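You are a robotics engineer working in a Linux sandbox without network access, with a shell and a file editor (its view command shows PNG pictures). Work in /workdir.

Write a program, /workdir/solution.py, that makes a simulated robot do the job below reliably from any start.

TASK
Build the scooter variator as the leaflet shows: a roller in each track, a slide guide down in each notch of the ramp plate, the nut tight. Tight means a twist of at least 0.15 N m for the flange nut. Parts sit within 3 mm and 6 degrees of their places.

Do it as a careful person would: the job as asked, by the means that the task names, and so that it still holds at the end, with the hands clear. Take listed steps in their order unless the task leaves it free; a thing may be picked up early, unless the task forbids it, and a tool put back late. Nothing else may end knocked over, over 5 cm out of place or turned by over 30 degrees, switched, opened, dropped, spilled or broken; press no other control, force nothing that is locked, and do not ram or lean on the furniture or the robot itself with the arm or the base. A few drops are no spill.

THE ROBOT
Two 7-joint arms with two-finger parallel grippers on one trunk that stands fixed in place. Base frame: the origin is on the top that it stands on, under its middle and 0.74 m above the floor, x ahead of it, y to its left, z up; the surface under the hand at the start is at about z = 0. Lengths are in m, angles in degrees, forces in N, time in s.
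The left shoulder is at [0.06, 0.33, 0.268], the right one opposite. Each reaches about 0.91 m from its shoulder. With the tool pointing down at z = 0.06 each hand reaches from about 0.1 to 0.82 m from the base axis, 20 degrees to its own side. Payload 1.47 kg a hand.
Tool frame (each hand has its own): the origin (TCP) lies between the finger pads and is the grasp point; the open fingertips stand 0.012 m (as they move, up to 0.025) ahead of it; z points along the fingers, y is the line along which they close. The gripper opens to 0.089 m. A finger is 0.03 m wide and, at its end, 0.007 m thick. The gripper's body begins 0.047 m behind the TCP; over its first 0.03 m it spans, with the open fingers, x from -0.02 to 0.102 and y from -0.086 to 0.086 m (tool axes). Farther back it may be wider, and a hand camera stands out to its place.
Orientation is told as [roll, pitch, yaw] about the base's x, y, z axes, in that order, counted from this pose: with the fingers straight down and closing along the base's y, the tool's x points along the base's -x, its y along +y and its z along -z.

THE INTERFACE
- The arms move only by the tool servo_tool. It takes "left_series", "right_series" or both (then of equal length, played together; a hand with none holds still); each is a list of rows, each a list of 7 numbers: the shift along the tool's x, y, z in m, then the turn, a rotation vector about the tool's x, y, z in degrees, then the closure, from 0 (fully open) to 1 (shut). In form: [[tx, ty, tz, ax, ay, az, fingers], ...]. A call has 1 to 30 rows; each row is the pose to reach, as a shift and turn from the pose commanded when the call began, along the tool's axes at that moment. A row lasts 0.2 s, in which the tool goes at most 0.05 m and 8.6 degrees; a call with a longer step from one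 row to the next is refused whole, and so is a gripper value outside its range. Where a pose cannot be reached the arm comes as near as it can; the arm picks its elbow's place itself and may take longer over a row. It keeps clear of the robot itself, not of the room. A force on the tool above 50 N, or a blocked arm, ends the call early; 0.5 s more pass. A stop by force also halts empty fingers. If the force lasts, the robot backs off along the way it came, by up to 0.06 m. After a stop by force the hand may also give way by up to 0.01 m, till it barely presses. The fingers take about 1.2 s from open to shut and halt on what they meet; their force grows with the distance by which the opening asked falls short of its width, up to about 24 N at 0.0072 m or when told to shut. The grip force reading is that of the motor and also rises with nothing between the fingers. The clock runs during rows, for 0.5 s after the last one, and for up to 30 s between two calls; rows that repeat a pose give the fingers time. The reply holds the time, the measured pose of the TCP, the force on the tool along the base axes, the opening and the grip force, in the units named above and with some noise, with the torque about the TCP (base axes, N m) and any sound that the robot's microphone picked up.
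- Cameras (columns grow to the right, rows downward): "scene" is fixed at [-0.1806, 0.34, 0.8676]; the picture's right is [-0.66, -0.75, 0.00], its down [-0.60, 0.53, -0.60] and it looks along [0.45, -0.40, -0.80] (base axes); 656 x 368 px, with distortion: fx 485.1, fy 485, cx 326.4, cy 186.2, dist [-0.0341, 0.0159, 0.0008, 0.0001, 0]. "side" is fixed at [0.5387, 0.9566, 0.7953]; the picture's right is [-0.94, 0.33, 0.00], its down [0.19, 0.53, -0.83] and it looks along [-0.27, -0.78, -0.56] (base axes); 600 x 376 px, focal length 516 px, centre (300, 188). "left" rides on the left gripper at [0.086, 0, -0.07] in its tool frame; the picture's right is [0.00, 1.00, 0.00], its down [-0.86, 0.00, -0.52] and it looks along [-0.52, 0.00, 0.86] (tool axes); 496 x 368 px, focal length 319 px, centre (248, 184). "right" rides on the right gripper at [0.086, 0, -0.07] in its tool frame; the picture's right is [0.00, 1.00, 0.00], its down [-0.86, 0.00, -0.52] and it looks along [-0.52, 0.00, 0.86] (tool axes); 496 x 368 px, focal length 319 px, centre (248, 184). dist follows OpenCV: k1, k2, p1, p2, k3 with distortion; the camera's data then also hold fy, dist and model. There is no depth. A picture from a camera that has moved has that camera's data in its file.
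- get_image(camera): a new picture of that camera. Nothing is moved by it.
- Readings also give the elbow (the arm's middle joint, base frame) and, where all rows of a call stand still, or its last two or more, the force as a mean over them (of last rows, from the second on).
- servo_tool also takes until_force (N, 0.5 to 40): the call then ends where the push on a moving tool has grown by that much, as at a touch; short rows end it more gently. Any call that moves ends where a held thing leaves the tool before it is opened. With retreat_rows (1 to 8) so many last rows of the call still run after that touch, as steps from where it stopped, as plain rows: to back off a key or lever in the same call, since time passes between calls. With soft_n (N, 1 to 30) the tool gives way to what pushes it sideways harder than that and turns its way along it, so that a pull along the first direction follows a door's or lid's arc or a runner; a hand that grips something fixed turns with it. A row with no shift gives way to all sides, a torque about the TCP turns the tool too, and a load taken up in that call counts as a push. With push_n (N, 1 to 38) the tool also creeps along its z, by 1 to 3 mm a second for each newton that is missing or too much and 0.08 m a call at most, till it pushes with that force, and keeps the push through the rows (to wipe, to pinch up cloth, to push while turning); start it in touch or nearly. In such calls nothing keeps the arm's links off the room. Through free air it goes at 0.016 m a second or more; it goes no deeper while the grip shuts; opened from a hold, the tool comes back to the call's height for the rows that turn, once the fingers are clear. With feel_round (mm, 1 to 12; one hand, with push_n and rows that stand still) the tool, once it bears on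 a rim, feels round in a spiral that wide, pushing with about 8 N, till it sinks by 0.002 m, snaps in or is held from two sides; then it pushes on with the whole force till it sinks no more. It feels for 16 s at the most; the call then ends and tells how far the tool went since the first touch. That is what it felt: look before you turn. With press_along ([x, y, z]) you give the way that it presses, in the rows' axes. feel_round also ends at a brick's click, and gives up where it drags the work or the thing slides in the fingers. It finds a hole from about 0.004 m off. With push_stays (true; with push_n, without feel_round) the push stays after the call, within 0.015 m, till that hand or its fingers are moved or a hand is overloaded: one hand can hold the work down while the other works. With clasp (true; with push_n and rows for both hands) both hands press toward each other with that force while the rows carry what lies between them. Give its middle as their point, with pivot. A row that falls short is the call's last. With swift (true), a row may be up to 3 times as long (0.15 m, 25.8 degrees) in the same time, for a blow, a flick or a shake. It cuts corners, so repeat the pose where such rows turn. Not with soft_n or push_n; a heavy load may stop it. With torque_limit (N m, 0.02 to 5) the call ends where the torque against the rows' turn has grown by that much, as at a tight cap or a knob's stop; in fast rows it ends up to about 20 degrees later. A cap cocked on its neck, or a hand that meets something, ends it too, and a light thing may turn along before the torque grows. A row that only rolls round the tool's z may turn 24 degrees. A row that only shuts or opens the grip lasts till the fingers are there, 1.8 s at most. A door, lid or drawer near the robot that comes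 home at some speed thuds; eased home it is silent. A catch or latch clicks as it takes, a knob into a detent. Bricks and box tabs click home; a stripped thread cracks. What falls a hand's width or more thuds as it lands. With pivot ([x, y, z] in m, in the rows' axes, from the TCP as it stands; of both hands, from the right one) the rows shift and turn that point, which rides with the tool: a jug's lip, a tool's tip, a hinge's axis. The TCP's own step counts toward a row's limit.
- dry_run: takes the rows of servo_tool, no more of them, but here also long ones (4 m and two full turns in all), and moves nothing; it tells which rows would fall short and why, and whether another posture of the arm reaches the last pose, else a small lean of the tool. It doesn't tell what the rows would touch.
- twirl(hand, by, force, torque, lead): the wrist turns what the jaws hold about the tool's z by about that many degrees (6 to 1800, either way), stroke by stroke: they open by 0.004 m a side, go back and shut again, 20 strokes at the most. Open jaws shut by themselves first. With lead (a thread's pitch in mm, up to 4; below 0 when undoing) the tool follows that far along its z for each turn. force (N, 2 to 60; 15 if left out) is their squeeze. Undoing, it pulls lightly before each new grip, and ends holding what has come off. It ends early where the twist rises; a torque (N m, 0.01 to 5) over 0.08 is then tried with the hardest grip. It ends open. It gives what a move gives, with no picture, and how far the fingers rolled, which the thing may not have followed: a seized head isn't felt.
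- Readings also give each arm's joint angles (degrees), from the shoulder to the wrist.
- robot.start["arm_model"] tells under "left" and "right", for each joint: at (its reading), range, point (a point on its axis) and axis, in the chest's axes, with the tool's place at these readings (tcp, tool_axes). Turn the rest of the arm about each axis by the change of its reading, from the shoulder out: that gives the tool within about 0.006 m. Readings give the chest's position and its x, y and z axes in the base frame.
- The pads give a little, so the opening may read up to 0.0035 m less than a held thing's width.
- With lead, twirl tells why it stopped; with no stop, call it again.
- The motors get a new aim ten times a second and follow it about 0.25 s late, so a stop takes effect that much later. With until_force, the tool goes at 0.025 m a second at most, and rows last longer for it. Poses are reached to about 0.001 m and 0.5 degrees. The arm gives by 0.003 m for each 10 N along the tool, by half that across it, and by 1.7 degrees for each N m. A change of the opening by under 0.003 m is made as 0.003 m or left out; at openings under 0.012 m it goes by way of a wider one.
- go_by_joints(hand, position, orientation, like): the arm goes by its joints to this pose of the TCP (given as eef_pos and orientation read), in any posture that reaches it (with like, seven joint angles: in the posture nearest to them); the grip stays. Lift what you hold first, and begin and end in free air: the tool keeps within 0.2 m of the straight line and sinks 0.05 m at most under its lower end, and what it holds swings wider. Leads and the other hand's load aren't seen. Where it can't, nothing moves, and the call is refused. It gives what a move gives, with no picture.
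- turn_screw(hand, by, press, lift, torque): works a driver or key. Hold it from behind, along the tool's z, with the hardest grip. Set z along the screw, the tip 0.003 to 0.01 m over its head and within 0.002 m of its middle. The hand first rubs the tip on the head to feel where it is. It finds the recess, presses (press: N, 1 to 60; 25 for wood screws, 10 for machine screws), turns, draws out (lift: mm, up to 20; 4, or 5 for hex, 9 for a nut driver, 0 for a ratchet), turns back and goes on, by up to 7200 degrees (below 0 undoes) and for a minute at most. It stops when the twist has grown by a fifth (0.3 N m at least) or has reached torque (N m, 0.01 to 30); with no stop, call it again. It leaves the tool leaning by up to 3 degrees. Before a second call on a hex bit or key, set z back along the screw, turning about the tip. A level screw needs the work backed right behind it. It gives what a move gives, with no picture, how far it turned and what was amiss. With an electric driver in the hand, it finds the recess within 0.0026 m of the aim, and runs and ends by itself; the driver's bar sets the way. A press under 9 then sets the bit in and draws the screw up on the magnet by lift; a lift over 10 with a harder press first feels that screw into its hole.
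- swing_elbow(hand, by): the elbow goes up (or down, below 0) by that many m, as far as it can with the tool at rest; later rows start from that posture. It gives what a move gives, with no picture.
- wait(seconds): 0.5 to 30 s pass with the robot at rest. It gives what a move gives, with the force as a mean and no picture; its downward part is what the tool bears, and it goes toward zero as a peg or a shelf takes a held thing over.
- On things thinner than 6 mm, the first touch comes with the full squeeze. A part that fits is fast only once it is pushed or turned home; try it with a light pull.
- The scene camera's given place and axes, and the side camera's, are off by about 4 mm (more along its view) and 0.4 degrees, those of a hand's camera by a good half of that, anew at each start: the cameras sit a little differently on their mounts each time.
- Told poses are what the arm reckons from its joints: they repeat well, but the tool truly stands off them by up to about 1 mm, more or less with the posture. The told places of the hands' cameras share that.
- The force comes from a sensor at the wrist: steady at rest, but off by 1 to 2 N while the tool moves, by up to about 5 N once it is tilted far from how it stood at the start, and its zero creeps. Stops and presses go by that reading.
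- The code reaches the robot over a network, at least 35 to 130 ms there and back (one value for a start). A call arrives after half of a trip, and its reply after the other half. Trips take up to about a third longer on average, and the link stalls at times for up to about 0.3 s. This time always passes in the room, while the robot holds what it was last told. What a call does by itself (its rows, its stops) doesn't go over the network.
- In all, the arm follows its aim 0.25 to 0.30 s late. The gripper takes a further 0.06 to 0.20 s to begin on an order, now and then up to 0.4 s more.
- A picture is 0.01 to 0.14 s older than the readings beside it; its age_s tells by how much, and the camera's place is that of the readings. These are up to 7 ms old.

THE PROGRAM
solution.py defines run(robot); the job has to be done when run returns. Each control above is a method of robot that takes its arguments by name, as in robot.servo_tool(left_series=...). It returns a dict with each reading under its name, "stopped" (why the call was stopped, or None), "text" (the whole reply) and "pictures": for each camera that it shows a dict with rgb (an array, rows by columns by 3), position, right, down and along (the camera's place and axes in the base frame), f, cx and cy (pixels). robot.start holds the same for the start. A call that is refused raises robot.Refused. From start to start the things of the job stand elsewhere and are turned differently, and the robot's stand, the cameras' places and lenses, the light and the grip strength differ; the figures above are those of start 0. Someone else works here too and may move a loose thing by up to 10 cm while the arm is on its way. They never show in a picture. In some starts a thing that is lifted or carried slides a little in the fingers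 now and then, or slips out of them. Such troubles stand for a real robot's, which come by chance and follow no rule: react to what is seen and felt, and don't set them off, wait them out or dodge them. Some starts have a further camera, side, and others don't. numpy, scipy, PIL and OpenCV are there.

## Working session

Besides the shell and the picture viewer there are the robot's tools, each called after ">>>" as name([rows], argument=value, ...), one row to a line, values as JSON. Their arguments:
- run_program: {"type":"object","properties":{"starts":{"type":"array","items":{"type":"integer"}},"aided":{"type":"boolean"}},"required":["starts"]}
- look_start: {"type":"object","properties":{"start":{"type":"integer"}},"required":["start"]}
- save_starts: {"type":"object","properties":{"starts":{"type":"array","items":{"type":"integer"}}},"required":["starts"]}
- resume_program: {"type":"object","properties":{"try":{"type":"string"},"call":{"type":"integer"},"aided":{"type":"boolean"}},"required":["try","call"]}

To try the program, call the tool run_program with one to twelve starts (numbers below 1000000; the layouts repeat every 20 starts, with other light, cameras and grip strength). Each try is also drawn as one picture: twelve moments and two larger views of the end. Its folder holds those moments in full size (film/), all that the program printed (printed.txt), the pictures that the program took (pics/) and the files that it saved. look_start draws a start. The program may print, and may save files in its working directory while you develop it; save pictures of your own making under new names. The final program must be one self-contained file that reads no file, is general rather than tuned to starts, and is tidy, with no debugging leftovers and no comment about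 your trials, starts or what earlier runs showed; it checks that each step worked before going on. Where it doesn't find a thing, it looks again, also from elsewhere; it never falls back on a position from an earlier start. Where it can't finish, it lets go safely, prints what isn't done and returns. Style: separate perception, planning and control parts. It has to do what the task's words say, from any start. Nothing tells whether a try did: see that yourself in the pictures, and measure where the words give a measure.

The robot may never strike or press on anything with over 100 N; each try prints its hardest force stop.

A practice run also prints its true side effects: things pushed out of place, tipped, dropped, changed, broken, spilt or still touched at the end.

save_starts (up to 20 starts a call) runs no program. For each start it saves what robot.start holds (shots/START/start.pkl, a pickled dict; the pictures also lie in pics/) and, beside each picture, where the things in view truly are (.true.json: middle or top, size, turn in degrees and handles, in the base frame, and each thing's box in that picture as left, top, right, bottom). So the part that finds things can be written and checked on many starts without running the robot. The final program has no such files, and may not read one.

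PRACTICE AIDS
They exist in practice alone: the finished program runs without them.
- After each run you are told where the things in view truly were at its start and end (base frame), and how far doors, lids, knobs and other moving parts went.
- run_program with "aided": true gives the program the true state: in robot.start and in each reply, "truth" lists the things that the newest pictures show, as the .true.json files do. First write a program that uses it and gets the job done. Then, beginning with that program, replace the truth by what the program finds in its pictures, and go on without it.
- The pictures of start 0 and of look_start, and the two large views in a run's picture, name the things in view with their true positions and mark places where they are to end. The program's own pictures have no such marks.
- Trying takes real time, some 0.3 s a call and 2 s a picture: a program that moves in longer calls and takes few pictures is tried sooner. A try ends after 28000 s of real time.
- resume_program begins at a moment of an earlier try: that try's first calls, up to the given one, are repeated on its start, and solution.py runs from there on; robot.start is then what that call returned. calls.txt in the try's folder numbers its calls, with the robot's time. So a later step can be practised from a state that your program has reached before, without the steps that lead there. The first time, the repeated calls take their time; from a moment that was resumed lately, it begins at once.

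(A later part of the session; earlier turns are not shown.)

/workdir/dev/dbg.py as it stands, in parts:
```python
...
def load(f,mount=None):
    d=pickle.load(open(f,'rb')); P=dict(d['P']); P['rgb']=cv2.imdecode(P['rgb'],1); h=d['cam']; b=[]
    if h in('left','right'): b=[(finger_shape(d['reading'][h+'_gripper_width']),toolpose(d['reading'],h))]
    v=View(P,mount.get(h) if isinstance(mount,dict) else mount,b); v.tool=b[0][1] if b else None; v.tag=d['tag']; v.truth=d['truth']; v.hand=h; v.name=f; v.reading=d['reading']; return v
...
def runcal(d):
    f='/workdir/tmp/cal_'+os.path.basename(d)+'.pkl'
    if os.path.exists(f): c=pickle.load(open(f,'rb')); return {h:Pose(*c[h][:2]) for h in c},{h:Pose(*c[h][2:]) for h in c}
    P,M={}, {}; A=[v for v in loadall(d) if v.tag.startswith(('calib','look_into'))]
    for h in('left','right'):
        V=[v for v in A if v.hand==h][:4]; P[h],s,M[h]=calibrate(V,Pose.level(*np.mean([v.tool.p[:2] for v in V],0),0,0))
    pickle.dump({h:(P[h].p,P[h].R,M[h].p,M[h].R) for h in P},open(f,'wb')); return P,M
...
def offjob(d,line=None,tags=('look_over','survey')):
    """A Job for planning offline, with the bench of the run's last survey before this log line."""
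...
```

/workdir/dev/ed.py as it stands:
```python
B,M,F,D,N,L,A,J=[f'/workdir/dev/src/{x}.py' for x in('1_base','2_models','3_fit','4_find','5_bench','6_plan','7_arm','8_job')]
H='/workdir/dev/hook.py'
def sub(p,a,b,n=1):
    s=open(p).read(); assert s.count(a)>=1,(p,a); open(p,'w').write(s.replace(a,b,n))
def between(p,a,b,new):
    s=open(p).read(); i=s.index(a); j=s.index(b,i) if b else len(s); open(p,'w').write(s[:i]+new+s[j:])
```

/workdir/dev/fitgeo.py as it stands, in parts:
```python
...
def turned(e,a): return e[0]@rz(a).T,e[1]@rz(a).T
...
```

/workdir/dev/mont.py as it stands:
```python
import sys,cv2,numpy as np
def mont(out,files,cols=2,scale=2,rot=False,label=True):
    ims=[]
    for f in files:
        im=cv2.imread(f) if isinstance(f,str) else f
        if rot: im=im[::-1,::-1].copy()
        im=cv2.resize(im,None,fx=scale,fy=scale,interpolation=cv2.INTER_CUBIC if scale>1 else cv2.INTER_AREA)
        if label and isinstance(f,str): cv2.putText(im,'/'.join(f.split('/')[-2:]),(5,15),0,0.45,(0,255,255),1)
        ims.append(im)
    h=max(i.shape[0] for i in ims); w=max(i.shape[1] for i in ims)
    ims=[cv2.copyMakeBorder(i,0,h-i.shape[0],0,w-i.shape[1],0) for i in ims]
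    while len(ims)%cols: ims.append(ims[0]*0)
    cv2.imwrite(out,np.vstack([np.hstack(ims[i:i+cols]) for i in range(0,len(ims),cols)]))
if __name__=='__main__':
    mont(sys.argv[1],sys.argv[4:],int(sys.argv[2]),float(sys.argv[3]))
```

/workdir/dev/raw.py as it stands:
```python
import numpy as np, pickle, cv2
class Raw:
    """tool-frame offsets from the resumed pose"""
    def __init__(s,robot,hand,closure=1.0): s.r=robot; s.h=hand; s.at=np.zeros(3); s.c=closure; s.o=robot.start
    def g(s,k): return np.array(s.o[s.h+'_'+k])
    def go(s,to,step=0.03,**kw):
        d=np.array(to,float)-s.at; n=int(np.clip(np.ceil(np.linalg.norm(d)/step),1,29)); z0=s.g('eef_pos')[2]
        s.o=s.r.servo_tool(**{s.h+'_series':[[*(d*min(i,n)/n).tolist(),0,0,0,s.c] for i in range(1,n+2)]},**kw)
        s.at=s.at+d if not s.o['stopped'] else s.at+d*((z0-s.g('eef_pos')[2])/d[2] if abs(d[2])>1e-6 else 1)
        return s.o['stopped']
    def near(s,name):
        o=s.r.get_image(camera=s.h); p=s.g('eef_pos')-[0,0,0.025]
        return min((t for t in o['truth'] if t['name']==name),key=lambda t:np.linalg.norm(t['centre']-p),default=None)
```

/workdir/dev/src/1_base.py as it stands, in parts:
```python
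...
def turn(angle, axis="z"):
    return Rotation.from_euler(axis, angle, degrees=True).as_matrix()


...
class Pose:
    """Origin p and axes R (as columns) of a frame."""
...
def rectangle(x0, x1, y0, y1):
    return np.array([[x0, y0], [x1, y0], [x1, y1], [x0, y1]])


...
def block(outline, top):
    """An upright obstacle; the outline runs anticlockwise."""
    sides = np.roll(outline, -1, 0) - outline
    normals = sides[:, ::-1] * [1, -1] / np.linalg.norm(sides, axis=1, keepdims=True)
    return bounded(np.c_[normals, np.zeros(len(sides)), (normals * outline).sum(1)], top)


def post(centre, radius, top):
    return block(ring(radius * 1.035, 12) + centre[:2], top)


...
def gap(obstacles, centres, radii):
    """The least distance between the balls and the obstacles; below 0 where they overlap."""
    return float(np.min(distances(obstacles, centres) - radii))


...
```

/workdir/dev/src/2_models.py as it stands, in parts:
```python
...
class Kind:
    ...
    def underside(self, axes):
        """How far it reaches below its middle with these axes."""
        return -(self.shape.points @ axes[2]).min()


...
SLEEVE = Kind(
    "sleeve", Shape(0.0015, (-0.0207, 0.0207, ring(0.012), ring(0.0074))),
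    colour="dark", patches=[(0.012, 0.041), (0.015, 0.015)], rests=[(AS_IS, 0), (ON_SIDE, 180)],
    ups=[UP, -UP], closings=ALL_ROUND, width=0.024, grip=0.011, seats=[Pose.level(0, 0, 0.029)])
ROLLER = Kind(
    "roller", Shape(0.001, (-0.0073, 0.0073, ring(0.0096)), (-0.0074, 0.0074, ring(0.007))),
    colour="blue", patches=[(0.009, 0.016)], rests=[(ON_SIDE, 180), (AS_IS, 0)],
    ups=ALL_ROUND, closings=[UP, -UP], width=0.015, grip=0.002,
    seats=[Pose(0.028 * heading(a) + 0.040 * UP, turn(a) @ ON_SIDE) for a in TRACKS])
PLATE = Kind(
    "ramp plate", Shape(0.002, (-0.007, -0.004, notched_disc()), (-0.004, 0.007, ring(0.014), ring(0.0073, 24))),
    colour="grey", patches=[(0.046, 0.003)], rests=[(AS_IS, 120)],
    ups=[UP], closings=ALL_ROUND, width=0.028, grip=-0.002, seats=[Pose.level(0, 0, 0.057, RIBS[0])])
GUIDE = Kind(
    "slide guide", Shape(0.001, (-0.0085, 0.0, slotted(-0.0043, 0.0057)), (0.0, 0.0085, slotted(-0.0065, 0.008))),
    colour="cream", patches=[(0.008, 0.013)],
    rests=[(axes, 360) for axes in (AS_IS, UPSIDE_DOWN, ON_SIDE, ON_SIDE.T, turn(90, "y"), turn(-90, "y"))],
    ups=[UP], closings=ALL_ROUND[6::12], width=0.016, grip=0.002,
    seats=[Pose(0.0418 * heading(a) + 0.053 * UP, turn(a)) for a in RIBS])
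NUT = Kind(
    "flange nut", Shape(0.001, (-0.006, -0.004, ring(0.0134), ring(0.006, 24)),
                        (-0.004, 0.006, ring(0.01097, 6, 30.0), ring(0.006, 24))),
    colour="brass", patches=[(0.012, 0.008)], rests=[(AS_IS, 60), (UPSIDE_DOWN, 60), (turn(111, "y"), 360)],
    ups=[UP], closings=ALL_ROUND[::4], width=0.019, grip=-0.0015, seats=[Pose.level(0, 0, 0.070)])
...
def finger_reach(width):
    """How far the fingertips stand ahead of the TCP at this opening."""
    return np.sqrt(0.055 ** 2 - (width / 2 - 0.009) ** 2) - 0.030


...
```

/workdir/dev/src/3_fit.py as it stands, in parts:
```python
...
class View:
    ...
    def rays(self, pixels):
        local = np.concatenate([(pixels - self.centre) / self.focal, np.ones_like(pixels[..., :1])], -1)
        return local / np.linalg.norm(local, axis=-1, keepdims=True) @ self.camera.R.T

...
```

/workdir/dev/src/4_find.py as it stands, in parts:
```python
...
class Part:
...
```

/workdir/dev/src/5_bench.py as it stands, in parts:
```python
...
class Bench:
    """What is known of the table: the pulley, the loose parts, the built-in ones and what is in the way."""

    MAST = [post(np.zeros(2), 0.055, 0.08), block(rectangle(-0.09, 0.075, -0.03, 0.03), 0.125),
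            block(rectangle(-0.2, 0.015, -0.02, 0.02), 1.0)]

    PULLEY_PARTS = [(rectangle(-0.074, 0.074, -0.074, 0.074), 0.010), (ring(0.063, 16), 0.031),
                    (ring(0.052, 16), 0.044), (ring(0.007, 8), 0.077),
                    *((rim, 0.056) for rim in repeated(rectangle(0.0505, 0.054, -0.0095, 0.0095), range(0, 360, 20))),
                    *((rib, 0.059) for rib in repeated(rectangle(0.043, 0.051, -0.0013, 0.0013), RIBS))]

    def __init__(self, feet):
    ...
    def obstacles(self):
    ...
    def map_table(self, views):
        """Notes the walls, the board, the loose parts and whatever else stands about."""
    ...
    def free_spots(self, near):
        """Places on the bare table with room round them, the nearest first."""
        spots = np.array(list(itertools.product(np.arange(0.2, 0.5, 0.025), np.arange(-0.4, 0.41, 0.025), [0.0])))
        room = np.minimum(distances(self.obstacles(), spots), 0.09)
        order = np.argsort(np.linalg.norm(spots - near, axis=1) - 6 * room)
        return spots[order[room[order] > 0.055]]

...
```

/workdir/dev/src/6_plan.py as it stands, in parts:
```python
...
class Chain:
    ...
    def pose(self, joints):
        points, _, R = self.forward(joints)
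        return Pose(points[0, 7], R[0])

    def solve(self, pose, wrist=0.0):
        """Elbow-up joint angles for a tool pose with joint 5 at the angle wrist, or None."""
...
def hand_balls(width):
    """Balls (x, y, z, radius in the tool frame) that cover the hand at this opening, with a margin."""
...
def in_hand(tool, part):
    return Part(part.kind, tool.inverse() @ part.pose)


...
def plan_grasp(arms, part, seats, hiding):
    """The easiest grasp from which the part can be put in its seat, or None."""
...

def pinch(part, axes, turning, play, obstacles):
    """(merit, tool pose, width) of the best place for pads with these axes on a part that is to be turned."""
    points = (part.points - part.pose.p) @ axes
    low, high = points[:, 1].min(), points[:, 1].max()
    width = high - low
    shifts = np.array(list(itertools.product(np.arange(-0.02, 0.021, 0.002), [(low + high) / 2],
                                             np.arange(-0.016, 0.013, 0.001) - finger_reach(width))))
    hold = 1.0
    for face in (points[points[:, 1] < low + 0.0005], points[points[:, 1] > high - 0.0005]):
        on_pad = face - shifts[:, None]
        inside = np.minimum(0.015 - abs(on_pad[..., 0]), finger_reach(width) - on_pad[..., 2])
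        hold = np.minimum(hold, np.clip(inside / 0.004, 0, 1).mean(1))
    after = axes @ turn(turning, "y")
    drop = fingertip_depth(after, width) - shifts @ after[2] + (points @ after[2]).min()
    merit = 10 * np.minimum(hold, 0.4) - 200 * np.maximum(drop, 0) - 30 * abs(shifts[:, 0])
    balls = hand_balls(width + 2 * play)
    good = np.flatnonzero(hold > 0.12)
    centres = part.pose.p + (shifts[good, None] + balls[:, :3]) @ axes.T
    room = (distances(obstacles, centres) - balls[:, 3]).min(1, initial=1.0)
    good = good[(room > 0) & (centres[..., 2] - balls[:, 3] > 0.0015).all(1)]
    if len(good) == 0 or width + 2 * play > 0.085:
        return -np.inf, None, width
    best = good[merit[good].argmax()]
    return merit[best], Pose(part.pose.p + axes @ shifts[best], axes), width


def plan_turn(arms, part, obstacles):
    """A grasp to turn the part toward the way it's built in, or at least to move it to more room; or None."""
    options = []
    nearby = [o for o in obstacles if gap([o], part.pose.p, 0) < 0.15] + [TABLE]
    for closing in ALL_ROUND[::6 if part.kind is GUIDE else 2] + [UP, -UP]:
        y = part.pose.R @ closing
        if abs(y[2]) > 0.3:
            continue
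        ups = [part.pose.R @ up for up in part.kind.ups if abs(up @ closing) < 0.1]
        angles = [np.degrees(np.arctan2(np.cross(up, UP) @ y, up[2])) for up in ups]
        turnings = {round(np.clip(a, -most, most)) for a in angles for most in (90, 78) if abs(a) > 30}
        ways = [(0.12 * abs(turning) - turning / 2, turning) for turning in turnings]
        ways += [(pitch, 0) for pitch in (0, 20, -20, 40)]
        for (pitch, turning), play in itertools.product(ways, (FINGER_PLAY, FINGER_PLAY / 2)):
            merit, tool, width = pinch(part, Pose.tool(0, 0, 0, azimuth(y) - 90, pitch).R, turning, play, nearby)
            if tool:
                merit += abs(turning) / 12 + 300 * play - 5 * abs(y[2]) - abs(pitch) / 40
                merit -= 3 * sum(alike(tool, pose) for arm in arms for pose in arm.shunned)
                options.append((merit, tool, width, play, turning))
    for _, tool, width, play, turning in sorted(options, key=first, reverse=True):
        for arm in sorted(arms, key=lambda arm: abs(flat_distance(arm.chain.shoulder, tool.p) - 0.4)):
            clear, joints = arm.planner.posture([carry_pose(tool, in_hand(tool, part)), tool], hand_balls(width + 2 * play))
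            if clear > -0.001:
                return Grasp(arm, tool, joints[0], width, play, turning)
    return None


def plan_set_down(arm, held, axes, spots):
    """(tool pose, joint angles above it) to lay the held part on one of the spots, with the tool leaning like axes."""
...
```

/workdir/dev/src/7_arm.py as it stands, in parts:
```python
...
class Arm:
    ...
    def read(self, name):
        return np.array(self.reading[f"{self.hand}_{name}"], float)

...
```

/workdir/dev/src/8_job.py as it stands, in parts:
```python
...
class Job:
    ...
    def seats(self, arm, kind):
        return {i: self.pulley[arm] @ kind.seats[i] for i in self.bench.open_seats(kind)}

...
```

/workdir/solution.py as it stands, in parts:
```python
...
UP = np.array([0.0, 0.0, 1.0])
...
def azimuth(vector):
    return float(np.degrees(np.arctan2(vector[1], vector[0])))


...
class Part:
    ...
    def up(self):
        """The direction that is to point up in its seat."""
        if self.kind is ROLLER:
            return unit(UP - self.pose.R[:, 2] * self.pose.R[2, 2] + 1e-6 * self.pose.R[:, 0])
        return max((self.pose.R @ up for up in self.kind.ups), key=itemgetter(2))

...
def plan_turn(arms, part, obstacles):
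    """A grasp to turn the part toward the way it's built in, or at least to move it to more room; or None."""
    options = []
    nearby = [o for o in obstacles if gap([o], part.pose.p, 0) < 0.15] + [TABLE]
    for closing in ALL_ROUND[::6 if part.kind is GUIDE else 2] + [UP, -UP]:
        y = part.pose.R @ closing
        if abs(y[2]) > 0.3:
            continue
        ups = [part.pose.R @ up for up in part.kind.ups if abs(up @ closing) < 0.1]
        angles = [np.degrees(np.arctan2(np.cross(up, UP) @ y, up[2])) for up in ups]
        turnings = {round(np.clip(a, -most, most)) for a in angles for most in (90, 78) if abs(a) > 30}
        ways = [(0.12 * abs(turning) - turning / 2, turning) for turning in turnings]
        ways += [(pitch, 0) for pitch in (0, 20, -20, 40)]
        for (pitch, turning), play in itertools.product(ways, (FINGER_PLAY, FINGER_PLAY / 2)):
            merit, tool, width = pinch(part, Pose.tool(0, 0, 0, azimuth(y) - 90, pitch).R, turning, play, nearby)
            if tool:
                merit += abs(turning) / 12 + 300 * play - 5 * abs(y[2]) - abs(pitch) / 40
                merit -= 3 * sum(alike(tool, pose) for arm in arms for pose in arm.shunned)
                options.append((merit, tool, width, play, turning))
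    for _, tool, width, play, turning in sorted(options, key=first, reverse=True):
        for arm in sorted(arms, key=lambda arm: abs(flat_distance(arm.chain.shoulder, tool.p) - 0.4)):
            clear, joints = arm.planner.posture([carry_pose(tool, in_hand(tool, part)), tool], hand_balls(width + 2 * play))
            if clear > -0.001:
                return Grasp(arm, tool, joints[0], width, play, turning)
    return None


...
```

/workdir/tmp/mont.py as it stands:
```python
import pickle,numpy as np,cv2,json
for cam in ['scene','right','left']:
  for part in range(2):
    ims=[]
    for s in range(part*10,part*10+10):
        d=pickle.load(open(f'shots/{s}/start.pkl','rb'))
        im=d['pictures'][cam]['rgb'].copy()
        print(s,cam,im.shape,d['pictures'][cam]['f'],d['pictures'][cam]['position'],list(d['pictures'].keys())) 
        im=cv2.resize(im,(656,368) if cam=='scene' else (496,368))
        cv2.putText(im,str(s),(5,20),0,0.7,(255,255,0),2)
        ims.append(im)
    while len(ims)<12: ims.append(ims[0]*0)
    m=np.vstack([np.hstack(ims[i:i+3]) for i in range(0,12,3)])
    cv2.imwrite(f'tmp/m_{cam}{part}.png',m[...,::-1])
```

View /workdir/tmp/a.png

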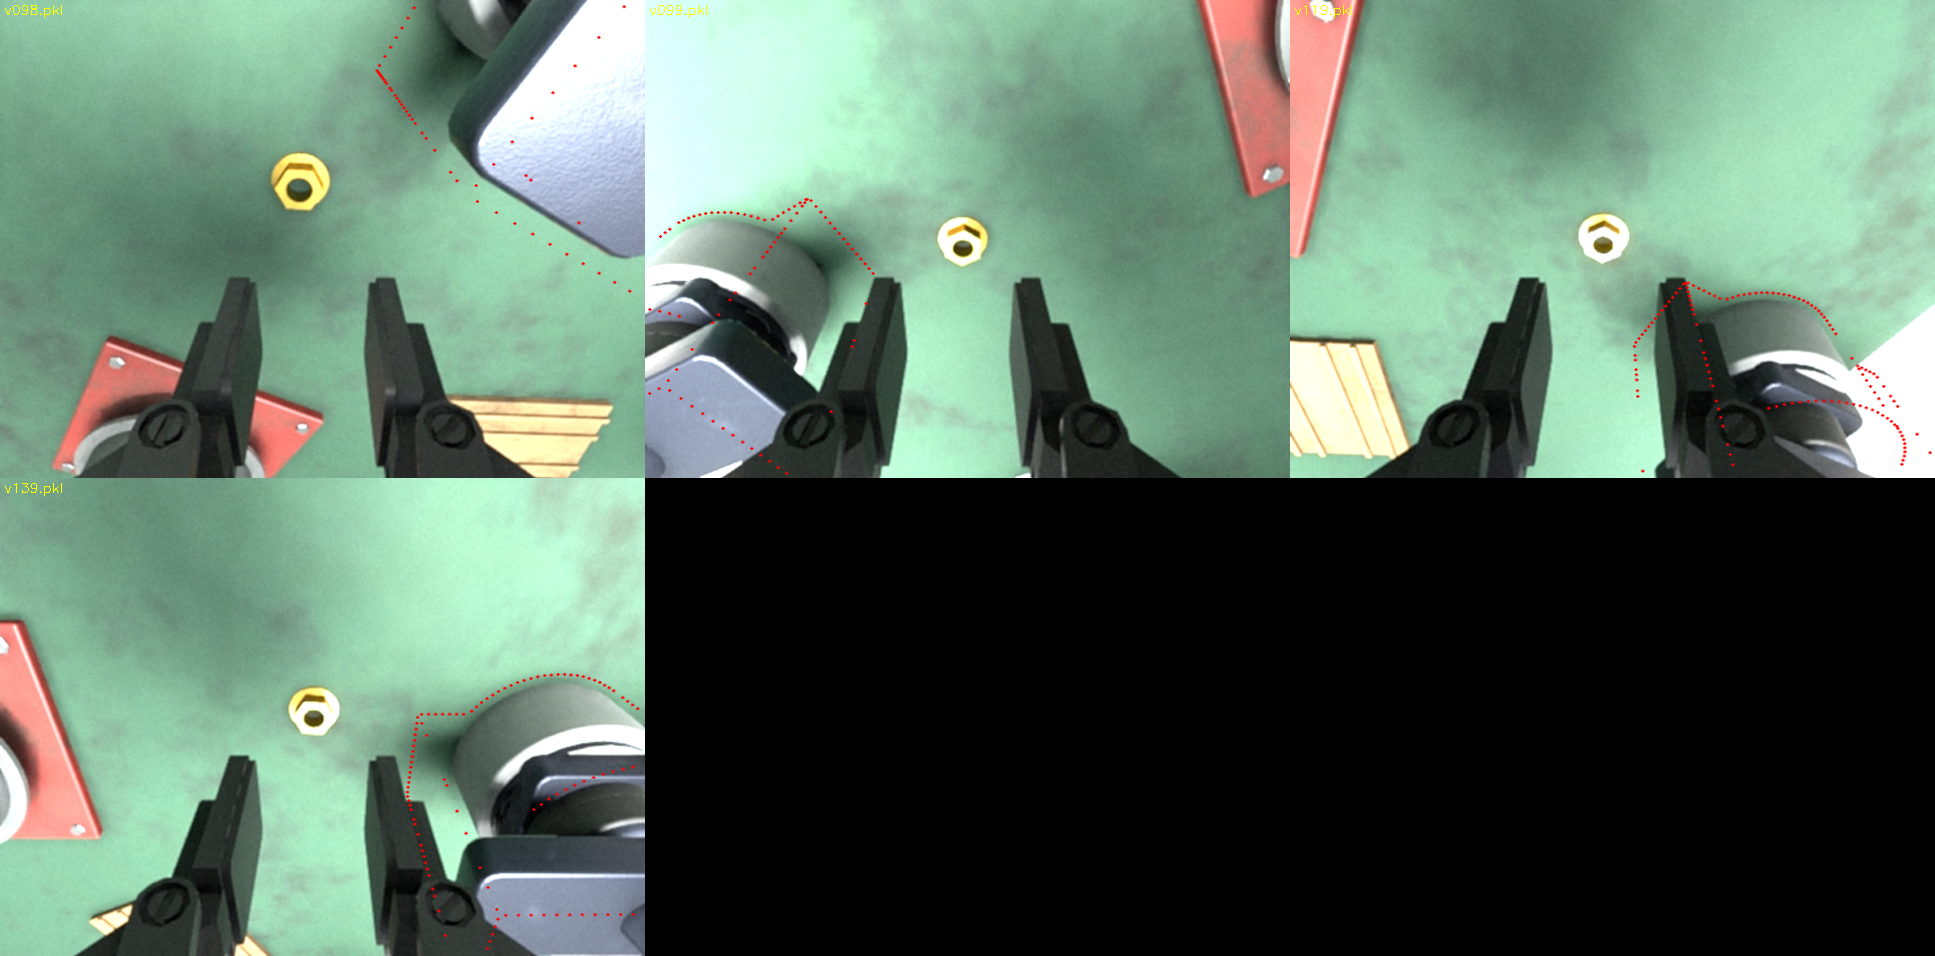

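```bash
cd /workdir && cat > tmp/t3.py <<'E'
exec(open('dev/dbg.py').read())
d='runs/020_start7'; P,Mt=runcal(d)
def tri(obs):
    A=np.zeros((3,3));b=np.zeros(3)
    for i,(u,v) in obs:
        V=load(f'{d}/v{i:03d}.pkl',Mt); r=V.rays(np.array([u,v])/1.3); M=np.eye(3)-np.outer(r,r); A+=M; b+=M@V.camera.p
    return np.linalg.solve(A,b)
def onz(i,uv,z):
    V=load(f'{d}/v{i:03d}.pkl',Mt); r=V.rays(np.array(uv)/1.3); return V.camera.p+r*(z-V.camera.p[2])/r[2]
for z in (0.10,0.11,0.12,0.13):
    print(z,onz(98,(472,160),z),onz(139,(470,400),z),'|',onz(98,(630,262),z),onz(99,(66,338),z))
E
python3 tmp/t3.py; grep -n -B6 -A2 "left the tool" runs/015*/log.txt | grep -v "# off" | sed -e 's/J\[[^]]*\]//' | cut -c14-190 | head -60; grep -l "left the tool" runs/*/log.txt
```

```text
0.1 [ 0.0732 -0.0204  0.1   ] [ 0.0735 -0.0154  0.1   ] | [0.074  0.0309 0.1   ] [0.0705 0.0256 0.1   ]
0.11 [ 0.072  -0.0255  0.11  ] [ 0.079  -0.0282  0.11  ] | [0.0727 0.0197 0.11  ] [0.0827 0.0298 0.11  ]
0.12 [ 0.0707 -0.0306  0.12  ] [ 0.0844 -0.0411  0.12  ] | [0.0714 0.0086 0.12  ] [0.0948 0.034  0.12  ]
0.13 [ 0.0695 -0.0357  0.13  ] [ 0.0899 -0.0539  0.13  ] | [ 0.07   -0.0026  0.13  ] [0.1069 0.0383 0.13  ]
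t12/log.txt-232-153 t=225.4 servo r [0.291, 0.2001, 0.0432] [0.1, -0.1, -169.9] F[0.2, 0.3, -0.1] w=0.0151    
t12/log.txt-233-154 t=226.8 servo r [0.2906, 0.2001, 0.1242] [0.1, -0.1, -169.9] F[0.1, 0.2, -0.4] w=0.0151    
t12/log.txt-235-155 picture 46 right pick roller
t12/log.txt-236-   # held roller [-0.4  0.  27.2] d[1.5, 0.4, 0.0] r[-0.0, -0.0, -0.1] 0.57
t12/log.txt:237:156 t=228.8 go_by r [0.3429, 0.0908, 0.1292] [-0.1, 0.0, 129.9] F[2.5, -2.1, -0.2] w=0.0    stopped (right hand): the held thing left the tool; the commanded pos
t12/log.txt:238:   # PRINT stopped (right hand): the held thing left the tool; the commanded pose is now the measured one
t12/log.txt-239-157 t=230.2 servo r [0.3404, 0.0939, 0.1288] [0.0, -0.2, 130.5] F[0.1, 0.2, -0.3] w=0.0299    
t12/log.txt-240-158 t=232.2 go_by r [0.33, -0.3602, 0.3198] [-0.2, -0.1, 110.1] F[0.1, 0.0, -0.1] w=0.0299    

t14/log.txt-41-   # locate sleeve [415.0, 149.3, 21.0] [0.0, 0.0, -6.8] 0.45
t14/log.txt-42-37 t=78.8 servo l [0.4152, 0.1494, 0.0735] [-0.1, -0.1, -156.8] F[0.2, -0.1, 0.2] w=0.0363    
t14/log.txt-44-38 t=80.3 servo l [0.4145, 0.1496, 0.0568] [-0.1, -0.1, -156.8] F[0.0, -0.2, 0.3] w=0.0363  {'until_force': 6}  
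t14/log.txt-46-39 t=81.6 servo l [0.4145, 0.1495, 0.0569] [-0.1, -0.1, -156.8] F[0.1, -0.2, 0.4] w=0.0232    
t14/log.txt:47:40 t=83.0 servo l [0.4148, 0.1496, 0.1438] [-0.1, -0.1, -156.8] F[0.1, -0.2, -0.2] w=0.0    stopped in row 4 (left hand): the held thing left the tool; the comman
t14/log.txt-49-   # PRINT the sleeve slipped out of the fingers
runs/015_start12/log.txt
runs/015_start14/log.txt
```

```bash
cd /workdir && cat > tmp/ed1.py <<'E'
exec(open('dev/ed.py').read())
sub(N,'block(rectangle(-0.09, 0.075, -0.03, 0.03), 0.125)','block(rectangle(-0.09, 0.075, -0.027, 0.028), 0.108)')
between(L,'def pinch(','def plan_turn(','''def pinch(part, axes, turning, play, obstacles):
    """(merit, tool pose, width) of the best place for pads with these axes on a part that is to be turned."""
    points = (part.points - part.pose.p) @ axes
    x, z = np.mgrid[-0.02:0.021:0.002, -0.016:0.013:0.001].reshape(2, -1)  # where the fingers end
    inside = np.minimum(0.015 - abs(points[:, 0] - x[:, None]), z[:, None] - points[:, 2])
    hold, faces = 1.0, []
    for outward in (points[:, 1], -points[:, 1]):
        faces.append(np.where(inside > -0.001, outward, 0.0).max(1))
        touching = abs(outward - faces[-1][:, None]) < 0.0005
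        hold = np.minimum(hold, (np.clip(inside / 0.004, 0, 1) * touching).sum(1) / (touching.sum(1) + 1))
    widths = faces[0] + faces[1]
    after = (axes @ turn(turning, "y"))[2]
    drop = (points @ after).min() - (x * after[0] + z * after[2] - 0.015 * abs(after[0]))
    merit = 10 * np.minimum(hold, 0.4) - 200 * np.maximum(drop, 0) - 30 * abs(x) - 100 * widths
    above_table = part.pose.p[2] + x * axes[2, 0] + z * axes[2, 2] - 0.015 * abs(axes[2, 0]) > 0.002
    good = np.flatnonzero((hold > 0.12) & above_table & (widths > 0.008) & (widths < 0.07))
    for i in good[np.argsort(-merit[good])][:40]:
        tool = Pose(part.pose.p + axes @ [x[i], faces[0][i] - widths[i] / 2, z[i] - finger_reach(widths[i])], axes)
        balls = hand_balls(widths[i] + 2 * play)
        if gap(obstacles, tool.outward(balls[:, :3]), balls[:, 3]) > 0:
            return merit[i], tool, widths[i]
    return -np.inf, None, None


''')
E
python3 tmp/ed1.py; cat > tmp/t4.py <<'E'
exec(open('dev/dbg.py').read())
job=offjob('runs/020_start7',590)
for k in (SLEEVE,ROLLER,PLATE,GUIDE,NUT):
    for i,s in enumerate(k.seats): job.bench.built[k,i]=s
job.bench.map_table(job.views); job.bench.built={}; job.bench.loose=[]
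hiding=[post(job.bench.pulley.p,0.056,0.06)]
def tryit(part):
    t=time.time(); g=plan_grasp(job.arms,part,{a:job.seats(a,part.kind) for a in job.arms},hiding)
    if g: return f'G{g.arm.hand[0]}'
    t=time.time(); g=plan_turn(job.arms,part,job.bench.obstacles())
    if not g: return 'NONE'
    pitch=np.degrees(np.arctan2(g.tool.R[2,0],-g.tool.R[2,2])); held=in_hand(g.tool,part); g.arm.reading[g.arm.hand+'_gripper_width']=g.width
    sd=plan_set_down(g.arm,held,g.tool.R@turn(g.turning,'y'),job.bench.free_spots(g.tool.p))
    drop=sd and round((sd[0].outward(held.points)[:,2].min())*1e3)
    return f'T{g.arm.hand[0]} p{pitch:.0f} t{g.turning} w{g.width*1e3:.0f} drop{drop} {time.time()-t:.1f}s'
if __name__=='__main__':
  for kind in (SLEEVE,ROLLER,GUIDE,NUT):
    for n,(axes,_) in enumerate(kind.rests):
        print(kind.name,n,[tryit(Part(kind,Pose(np.array([0.3,-0.2,kind.underside(axes)]),turn(y)@axes))) for y in (10,130)])
  for xy in [(0.1345,-0.034),(0.11,-0.02),(0.09,0.06),(0.17,0.30),(0.15,-0.36),(0.51,-0.06),(0.53,-0.06),(0.55,-0.06)]:
    print(xy,round(gap(job.bench.fixed,np.array([*xy,0.0]),0),3),[tryit(Part(k,Pose(np.array([*xy,k.underside(k.rests[0][0])]),turn(26)@k.rests[0][0]))) for k in (NUT,GUIDE,ROLLER,SLEEVE)])
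E
python3 tmp/t4.py
```

```text
sleeve 0 ['Gr', 'Gr']
sleeve 1 ['Tr p-34 t90 w24 drop1 0.9s', 'Tr p-34 t90 w24 drop1 0.8s']
roller 0 ['Gr', 'Gr']
roller 1 ['Tr p56 t-90 w19 drop6 1.5s', 'Tr p56 t-90 w19 drop6 1.5s']
slide guide 0 ['Gr', 'Gr']
slide guide 1 ['Tr p-34 t90 w11 drop2 0.2s', 'Tr p-34 t90 w11 drop2 0.2s']
slide guide 2 ['Tr p-34 t90 w13 drop10 0.2s', 'Tr p-34 t90 w13 drop10 0.2s']
slide guide 3 ['Tr p-34 t90 w13 drop10 0.2s', 'Tr p-30 t78 w13 drop6 0.2s']
slide guide 4 ['Tr p-30 t78 w16 drop4 0.2s', 'Tr p-30 t78 w16 drop4 0.2s']
slide guide 5 ['Tr p-34 t90 w16 drop7 0.2s', 'Tr p-34 t90 w16 drop7 0.2s']
flange nut 0 ['Gr', 'Gr']
flange nut 1 ['Tr p-34 t90 w27 drop4 0.9s', 'Tr p-34 t90 w27 drop4 1.0s']
flange nut 2 ['Tr p-30 t78 w27 drop3 0.3s', 'Tr p-30 t78 w27 drop3 0.2s']
(0.1345, -0.034) 0.06 ['Gl', 'Gl', 'Gl', 'Gl']
(0.11, -0.02) 0.035 ['Tl p-20 t0 w19 drop1 0.8s', 'Tl p-20 t0 w16 drop1 0.2s', 'Tl p-34 t90 w15 drop5 0.8s', 'Tl p-34 t90 w24 drop1 2.8s']
(0.09, 0.06) 0.032 ['Gl', 'Tr p-20 t0 w16 drop1 0.2s', 'Tr p-34 t90 w15 drop5 0.9s', 'Gl']
(0.17, 0.3) 0.216 ['Tl p40 t0 w19 drop1 1.9s', 'Tl p40 t0 w13 drop0 0.5s', 'Tl p-34 t90 w15 drop5 0.7s', 'Tl p-34 t90 w24 drop1 2.6s']
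(0.15, -0.36) 0.158 ['NONE', 'Tr p40 t0 w16 drop1 0.7s', 'Tr p-34 t90 w15 drop5 0.8s', 'Tr p-34 t90 w24 drop1 2.6s']
(0.51, -0.06) 0.005 ['Tr p0 t0 w19 drop1 1.0s', 'Tr p-20 t0 w16 drop1 0.4s', 'Tr p-34 t90 w15 drop5 1.1s', 'Gr']
(0.53, -0.06) -0.011 ['NONE', 'NONE', 'NONE', 'NONE']
(0.55, -0.06) -0.017 ['NONE', 'NONE', 'NONE', 'NONE']
```

```bash
cd /workdir && cat > tmp/ed1.py <<'E'
exec(open('dev/ed.py').read())
sub(L,'''        turnings = {round(np.clip(a, -most, most)) for a in angles for most in (90, 78) if abs(a) > 30}
''','''        least = min(angles, key=abs, default=0.0)
        needed = [least, -least] if abs(least) > 150 else [least] * (abs(least) > 30)
        turnings = {round(np.clip(angle, -most, most)) for angle in needed for most in (90, 78)}
''')
sub(L,'(0, 20, -20, 40)','(0, 20, -20, 40, -35, 55)')
sub(L,'np.degrees(np.arctan2(np.cross(up, UP) @ y, up[2])) for up in ups]','azimuth([up[2], np.cross(up, UP) @ y]) for up in ups]')
E
python3 tmp/ed1.py; python3 tmp/t4.py | tail -8 | head -6
cat dev/raw.py > solution.py; cat >> solution.py <<'E'
def run(robot):
    r=Raw(robot,'right'); print(r.g('eef_pos'))
    o=robot.servo_tool(right_series=[[0,0,0,0,0,0,1]]*2,push_n=8,feel_round=3)
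    print(o['text'][:900]); print({k:v for k,v in o.items() if k not in('text','pictures','truth') and not k.startswith(('left','chest'))})
    r.o=o; print(r.near('flange nut'))
E
```

```text
(0.1345, -0.034) 0.06 ['Gl', 'Gl', 'Gl', 'Gl']
(0.11, -0.02) 0.035 ['Tl p-20 t0 w19 drop1 1.4s', 'Tl p-20 t0 w16 drop1 0.3s', 'Tl p-20 t0 w15 drop1 0.6s', 'Tl p20 t0 w24 drop1 3.1s']
(0.09, 0.06) 0.032 ['Gl', 'Tr p-20 t0 w16 drop1 0.4s', 'Tr p-20 t0 w15 drop1 0.6s', 'Gl']
(0.17, 0.3) 0.216 ['Tl p-35 t0 w19 drop1 2.2s', 'Tl p-35 t0 w13 drop1 0.6s', 'Tl p-35 t0 w15 drop1 0.7s', 'Tl p-35 t0 w24 drop1 3.9s']
(0.15, -0.36) 0.158 ['Tr p-35 t0 w19 drop1 2.3s', 'Tr p-35 t0 w13 drop1 0.6s', 'Tr p-35 t0 w15 drop1 0.8s', 'Tr p-35 t0 w24 drop1 3.6s']
(0.51, -0.06) 0.005 ['Tr p0 t0 w19 drop1 1.5s', 'Tr p-20 t0 w16 drop1 0.5s', 'Tr p-35 t0 w15 drop1 0.8s', 'Gr']
```

>>> resume_program(try="020_start7", call=635, aided=true)

```text
start 7: the program ran to its end; ended at 984 s after 2 calls; force stops 0; side effects: va nut is still touched; picture: runs/021_start7/film.png
truly, at the start (base frame, m): steel sleeve middle [0.32, -0.102, 0.021], turned 63.0 degrees; roller weight middle [0.198, 0.219, 0.016], turned 27.0 degrees; roller weight middle [0.218, 0.18, 0.016], turned 27.0 degrees; roller weight middle [0.238, 0.141, 0.016], turned 27.0 degrees; roller weight middle [0.249, 0.245, 0.016], turned -153.0 degrees; roller weight middle [0.269, 0.206, 0.016], turned -153.0 degrees; roller weight middle [0.289, 0.167, 0.016], turned -153.0 degrees; ramp plate middle [0.388, -0.255, 0.007], turned -58.0 degrees; slide guide middle [0.347, 0.383, 0.009], turned 15.0 degrees; slide guide middle [0.483, 0.119, 0.009], turned 158.0 degrees; slide guide middle [0.473, -0.044,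 0.009], turned -165.0 degrees; flange nut middle [0.135, -0.033, 0.006], turned -34.0 degrees; roller board middle [0.243, 0.193, 0.004], turned -63.0 degrees; leaflet middle [0.619, -0.063, 0.133], turned -93.0 degrees; new brake pad middle [0.395, 0.556, 0.031], turned -90.0 degrees; pad stand middle [0.395, 0.58, 0.01], turned -90.0 degrees
truly, at the end (base frame, m): steel sleeve middle [0.355, -0.01, 0.029], turned 59.0 degrees; roller weight middle [0.354, -0.037, 0.04], turned -90.0 degrees; roller weight middle [0.379, -0.024, 0.04], turned -31.0 degrees; roller weight middle [0.355, 0.018, 0.04], turned -90.0 degrees; roller weight middle [0.331, 0.004, 0.04], turned 150.0 degrees; roller weight middle [0.331, -0.023, 0.04], turned -150.0 degrees; ramp plate middle [0.355, -0.01, 0.057], turned -60.0 degrees; slide guide middle [0.376, -0.046, 0.053], turned -60.0 degrees; slide guide middle [0.376, 0.026, 0.053], turned 61.0 degrees; slide guide middle [0.313, -0.01, 0.053], turned -180.0 degrees; flange nut middle [0.355, -0.01, 0.077], turned 0.0 degrees; roller board middle [0.243, 0.193, 0.004], turned -63.0 degrees; leaflet middle [0.619, -0.063, 0.133], turned -93.0 degrees; new brake pad middle [0.395, 0.556, 0.031], turned -90.0 degrees; pad pin middle [0.275, 0.596, 0.016], turned -88.0 degrees; pad stand middle [0.395, 0.58, 0.01], turned -90.0 degrees
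[ 0.3552 -0.0091  0.1064]
t: 984.1
left_eef_pos: [0.3296, 0.3595, 0.3198]
left_orientation: [0.3, 0.1, -110.2]
left_wrist_force: [0.2, 0.1, -0.2]
left_mean force: [0.14, 0.07, -0.08]
left_torque: [0.01, 0.0, -0.01]
left_gripper_width: 0.0312
left_grip_force: 0.0
left_joint angles: [-6.5, -41.4, 0.2, 137.0, 0.1, 84.1, 63.4]
left_elbow: [-0.0931, 0.312, 0.5228]
right_eef_pos: [0.3548, -0.0104, 0.1011]
right_orientation: [-0.4, 0.0, -150.0]
right_wrist_force: [0.4, 0.7, 0.8]
right_mean force: [-1.42, -1.75, 6.41]
right_torque: [-0.04, -0.02, -0.01]
right_gripper_width: 0.0192
right_grip_force: 27.5
right_joint angles: [44.2, 4.6, 2.9, 134.6, 0.3, 40.7, 17.0]
right_elbow: [0.1121, -0.2748, 0.556]
right joints allow a turn about the tool's z of: [160.0, -190.0]
the right tool went since the first touch: [-0.0005, -0.001, -0.0054]
chest position: [-0.0, -0.0002, 0.2681]
chest axes: [[1.0, 0.0, 0.0], [0.0, 1.0, 0.0], [0
{'stopped': 'stopped in row 2 (right hand): it sank and bears again, or is held from two sides; the commanded pose is now the measured one', 't': 984.1, 'right_eef_pos': [0.3548, -0.0104, 0.1011], 'right_orientation': [-0.4, 0.0, -150.0], 'right_wrist_force': [0.4, 0.7, 0.8], 'right_mean force': [-1.42, -1.75, 6.41], 'right_torque': [-0.04, -0.02, -0.01], 'right_gripper_width': 0.0192, 'right_grip_force': 27.5, 'right_joint angles': [44.2, 4.6, 2.9, 134.6, 0.3, 40.7, 17.0], 'right_elbow': [0.1121, -0.2748, 0.556], "right joints allow a turn about the tool's z of": [160.0, -190.0], 'the right tool went since the first touch': [-0.0005, -0.001, -0.0054], 'stopped in row 2 (right hand)': 'it sank and bears again, or is held from two sides; the commanded pose is now the measured one'}
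{'name': 'flange nut', 'centre': [0.355, -0.01, 0.077], 'size': [0.027, 0.027, 0.012], 'yaw': 0.0, 'tilt': 0, 'foot_top_z': [0.071, 0.083]}
```

```bash
cd /workdir && grep -n "uf\|until_force': [48]}.*stopped" runs/020_start10/log.txt runs/020_start13/log.txt runs/020_start11/log.txt runs/020_start7/log.txt| grep stopped | sed -e 's/J\[[^]]*\]//' -e 's/stopped in row.*//' | cut -c6-130; cat dev/raw.py > solution.py; cat >> solution.py <<'E'
def run(robot):
    h=min(('left','right'),key=lambda h:robot.start[h+'_eef_pos'][2])
    r=Raw(robot,h); print(r.g('eef_pos'),robot.start['t'])
    o=robot.servo_tool(**{h+'_series':[[0,0,0,0,0,0,1]]*2},push_n=8,feel_round=3)
    print({k:v for k,v in o.items() if k=='stopped' or k=='t' or 'since' in k or k in (h+'_eef_pos',h+'_gripper_width',h+'_mean force')})
    r.o=o; print(r.near('roller weight'))
E
```

```text
020_start10/log.txt:103:72 t=121.0 servo r [0.3799, -0.0972, 0.0777] [-0.2, -0.1, -150.1] F[-0.9, 1.4, -0.3] w=0.0151  {'unti
020_start10/log.txt:111:76 t=126.6 servo r [0.3809, -0.0977, 0.0788] [-0.2, -0.1, -150.1] F[-0.1, 1.3, 0.2] w=0.0151  {'until
020_start10/log.txt:193:126 t=194.5 servo r [0.331, -0.1251, 0.078] [0.1, -0.1, -150.0] F[0.0, 0.7, 0.3] w=0.0151  {'until_fo
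020_start10/log.txt:205:132 t=201.8 servo r [0.3316, -0.1256, 0.0789] [0.1, -0.1, -150.0] F[-0.6, 1.0, 0.3] w=0.0151  {'until
020_start10/log.txt:330:208 t=303.3 servo r [0.3557, -0.138, 0.0785] [0.1, -0.2, -90.3] F[-0.1, 0.3, 0.1] w=0.0149  {'until_f
020_start10/log.txt:338:212 t=308.6 servo r [0.3567, -0.1382, 0.0796] [0.1, -0.2, -90.3] F[0.0, 0.3, 0.1] w=0.0149  {'until_f
020_start10/log.txt:541:336 t=477.2 servo r [0.3553, -0.1102, 0.1061] [0.1, -0.1, -150.0] F[0.2, 0.1, 0.1] w=0.0187  {'until_
020_start10/log.txt:549:340 t=480.9 servo r [0.3561, -0.1118, 0.1067] [0.1, -0.1, -150.0] F[0.4, 0.4, 0.5] w=0.0187  {'until_
020_start10/log.txt:559:345 t=485.9 servo r [0.3548, -0.1108, 0.1012] [0.1, -0.1, -150.1] F[0.6, 0.0, 0.6] w=0.0187  {'until_
020_start13/log.txt:95:68 t=118.3 servo r [0.33, 0.0762, 0.078] [-0.1, -0.1, 149.8] F[-0.6, -0.2, -0.6] w=0.0148  {'until_for
020_start13/log.txt:485:345 t=476.2 servo l [0.3254, 0.054, 0.0811] [0.0, -0.1, 120.2] F[-0.3, 0.6, 0.9] w=0.0159  {'until_fo
020_start13/log.txt:606:421 t=578.4 servo l [0.3041, 0.0906, 0.1011] [0.0, 0.0, 150.2] F[-0.1, -0.2, 0.8] w=0.0188  {'until_f
020_start11/log.txt:509:330 t=486.2 servo l [0.3548, -0.0104, 0.1013] [0.0, -0.1, 149.8] F[0.4, -0.1, 0.5] w=0.0191  {'until_
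020_start7/log.txt:248:174 t=246.5 servo l [0.3773, -0.0242, 0.0797] [0.0, 0.0, 150.1] F[0.0, 0.2, -0.2] w=0.0148  {'until_fo
020_start7/log.txt:256:178 t=251.5 servo l [0.3777, -0.0252, 0.0796] [0.0, 0.0, 150.1] F[0.4, 0.6, 0.2] w=0.0148  {'until_for
020_start7/log.txt:307:208 t=288.8 servo l [0.3287, 0.0042, 0.0787] [0.1, -0.3, 149.7] F[0.1, 0.3, -0.2] w=0.0148  {'until_fo
020_start7/log.txt:319:214 t=296.2 servo l [0.3293, 0.0034, 0.0789] [0.1, -0.3, 149.7] F[0.2, 0.9, 0.0] w=0.0148  {'until_for
020_start7/log.txt:494:328 t=452.2 servo l [0.3763, -0.0471, 0.0901] [-0.1, -0.1, 119.9] F[-0.1, 0.6, 0.1] w=0.016  {'until_f
020_start7/log.txt:872:635 t=981.5 servo r [0.3553, -0.0094, 0.1064] [-0.4, -0.1, -150.1] F[0.1, 0.0, 0.1] w=0.0192  {'until_
020_start7/log.txt:884:641 t=987.3 servo r [0.3557, -0.0113, 0.1063] [-0.5, -0.1, -150.1] F[-0.7, 0.5, -0.1] w=0.0192  {'unti
020_start7/log.txt:896:647 t=993.9 servo r [0.3551, -0.0085, 0.1067] [-0.4, -0.1, -150.1] F[0.0, -0.1, 0.5] w=0.0192  {'until
020_start7/log.txt:908:653 t=999.5 servo r [0.3556, -0.0096, 0.1059] [-0.4, -0.1, -150.1] F[-0.2, -0.1, -0.2] w=0.0192  {'unt
020_start7/log.txt:920:659 t=1005.7 servo r [0.3547, -0.0106, 0.101] [-0.4, 0.0, -150.1] F[0.5, 0.6, 0.2] w=0.0192  {'until_f
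```

>>> resume_program(try="020_start10", call=72, aided=true)

```text
start 10: the program ran to its end; ended at 129 s after 2 calls; force stops 0; side effects: va roller0 is still touched; picture: runs/022_start10/film.png
truly, at the start (base frame, m): steel sleeve middle [0.155, -0.057, 0.021], turned 48.0 degrees; roller weight middle [0.288, 0.15, 0.016], turned 30.0 degrees; roller weight middle [0.311, 0.113, 0.016], turned 30.0 degrees; roller weight middle [0.333, 0.075, 0.016], turned 30.0 degrees; roller weight middle [0.338, 0.179, 0.016], turned -150.0 degrees; roller weight middle [0.36, 0.142, 0.016], turned -150.0 degrees; roller weight middle [0.382, 0.104, 0.016], turned -150.0 degrees; ramp plate middle [0.39, -0.336, 0.007], turned -74.0 degrees; slide guide middle [0.497, -0.149, 0.009], turned -68.0 degrees; slide guide middle [0.496, -0.046, 0.009], turned 175.0 degrees; slide guide middle [0.369, 0.002, 0.009], turned -104.0 degrees; flange nut middle [0.286, -0.257, 0.006], turned 16.0 degrees; leaflet middle [0.628, -0.081, 0.133], turned -90.0 degrees; roller board middle [0.335, 0.127, 0.004], turned -60.0 degrees
truly, at the end (base frame, m): steel sleeve middle [0.355, -0.11, 0.029], turned 6.0 degrees; roller weight middle [0.379, -0.097, 0.043], turned 34.0 degrees; roller weight middle [0.311, 0.112, 0.016], turned 30.0 degrees; roller weight middle [0.333, 0.075, 0.016], turned 30.0 degrees; roller weight middle [0.338, 0.179, 0.016], turned -150.0 degrees; roller weight middle [0.36, 0.142, 0.016], turned -150.0 degrees; roller weight middle [0.382, 0.104, 0.016], turned -150.0 degrees; ramp plate middle [0.39, -0.336, 0.007], turned -74.0 degrees; slide guide middle [0.497, -0.149, 0.009], turned -68.0 degrees; slide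 guide middle [0.496, -0.046, 0.009], turned 175.0 degrees; slide guide middle [0.369, 0.002, 0.009], turned -104.0 degrees; flange nut middle [0.286, -0.257, 0.006], turned 16.0 degrees; roller board middle [0.335, 0.127, 0.004], turned -60.0 degrees; leaflet middle [0.628, -0.081, 0.133], turned -90.0 degrees; new brake pad middle [0.395, 0.456, 0.031], turned -90.0 degrees; pad pin middle [0.275, 0.496, 0.016], turned -88.0 degrees
[ 0.3798 -0.0969  0.0776] 121.0
{'stopped': 'stopped in row 2 (right hand): it sank and bears again, or is held from two sides; the commanded pose is now the measured one', 't': 129.1, 'right_eef_pos': [0.3782, -0.0982, 0.0694], 'right_mean force': [-1.73, 1.27, 7.01], 'right_gripper_width': 0.0149, 'the right tool went since the first touch': [-0.0022, -0.0012, 0.0003]}
{'name': 'roller weight', 'centre': [0.379, -0.097, 0.043], 'size': [0.02, 0.02, 0.015], 'yaw': 34.0, 'tilt': 90, 'foot_top_z': [0.032, 0.054]}
```

>>> resume_program(try="020_start7", call=328, aided=true)

```text
start 7: the program ran to its end; ended at 470 s after 2 calls; force stops 0; side effects: va guide0 is still touched; picture: runs/023_start7/film.png
truly, at the start (base frame, m): steel sleeve middle [0.32, -0.102, 0.021], turned 63.0 degrees; roller weight middle [0.198, 0.219, 0.016], turned 27.0 degrees; roller weight middle [0.218, 0.18, 0.016], turned 27.0 degrees; roller weight middle [0.238, 0.141, 0.016], turned 27.0 degrees; roller weight middle [0.249, 0.245, 0.016], turned -153.0 degrees; roller weight middle [0.269, 0.206, 0.016], turned -153.0 degrees; roller weight middle [0.289, 0.167, 0.016], turned -153.0 degrees; ramp plate middle [0.388, -0.255, 0.007], turned -58.0 degrees; slide guide middle [0.347, 0.383, 0.009], turned 15.0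 degrees; slide guide middle [0.483, 0.119, 0.009], turned 158.0 degrees; slide guide middle [0.473, -0.044, 0.009], turned -165.0 degrees; flange nut middle [0.135, -0.033, 0.006], turned -34.0 degrees; roller board middle [0.243, 0.193, 0.004], turned -63.0 degrees; leaflet middle [0.619, -0.063, 0.133], turned -93.0 degrees; new brake pad middle [0.395, 0.556, 0.031], turned -90.0 degrees; pad stand middle [0.395, 0.58, 0.01], turned -90.0 degrees
truly, at the end (base frame, m): steel sleeve middle [0.355, -0.01, 0.029], turned 59.0 degrees; roller weight middle [0.355, -0.037, 0.04], turned -90.0 degrees; roller weight middle [0.379, -0.024, 0.04], turned -31.0 degrees; roller weight middle [0.355, 0.018, 0.04], turned -90.0 degrees; roller weight middle [0.331, 0.004, 0.04], turned 150.0 degrees; roller weight middle [0.331, -0.023, 0.04], turned -150.0 degrees; ramp plate middle [0.355, -0.009, 0.057], turned -60.0 degrees; slide guide middle [0.376, -0.045, 0.054], turned -60.0 degrees; slide guide middle [0.483, 0.119, 0.009], turned 158.0 degrees; slide guide middle [0.313, -0.01, 0.053], turned -180.0 degrees; flange nut middle [0.135, -0.033, 0.006], turned -34.0 degrees; leaflet middle [0.619, -0.063, 0.133], turned -93.0 degrees; roller board middle [0.243, 0.193, 0.004], turned -63.0 degrees
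[ 0.3761 -0.0471  0.0899] 452.2
{'stopped': None, 't': 470.2, 'left_eef_pos': [0.3749, -0.0448, 0.0813], 'left_mean force': [-0.74, 0.22, 7.15], 'left_gripper_width': 0.016, 'the left tool went since the first touch': [-0.0013, 0.0023, -0.0004]}
{'name': 'roller weight', 'centre': [0.379, -0.024, 0.04], 'size': [0.02, 0.02, 0.015], 'yaw': -31.0, 'tilt': 90, 'foot_top_z': [0.028, 0.052]}
```

```bash
cd /workdir && cat dev/raw.py > solution.py; cat >> solution.py <<'E'
def run(robot):
    h=min(('left','right'),key=lambda h:robot.start[h+'_eef_pos'][2])
    def show(o): print([v for k,v in o.items() if k=='stopped' or k=='t' or 'since' in k or k in (h+'_eef_pos',h+'_wrist_force',h+'_mean force')])
    show(robot.start)
    show(robot.servo_tool(**{h+'_series':[[0,0,0,0,0,0,1]]*8},push_n=8))
    show(robot.servo_tool(**{h+'_series':[[0,0,0,0,0,0,1]]*2}))
    show(robot.servo_tool(**{h+'_series':[[0,0,-0.02,0,0,0,1]]*3}))
E
```

```text
(no output)
```

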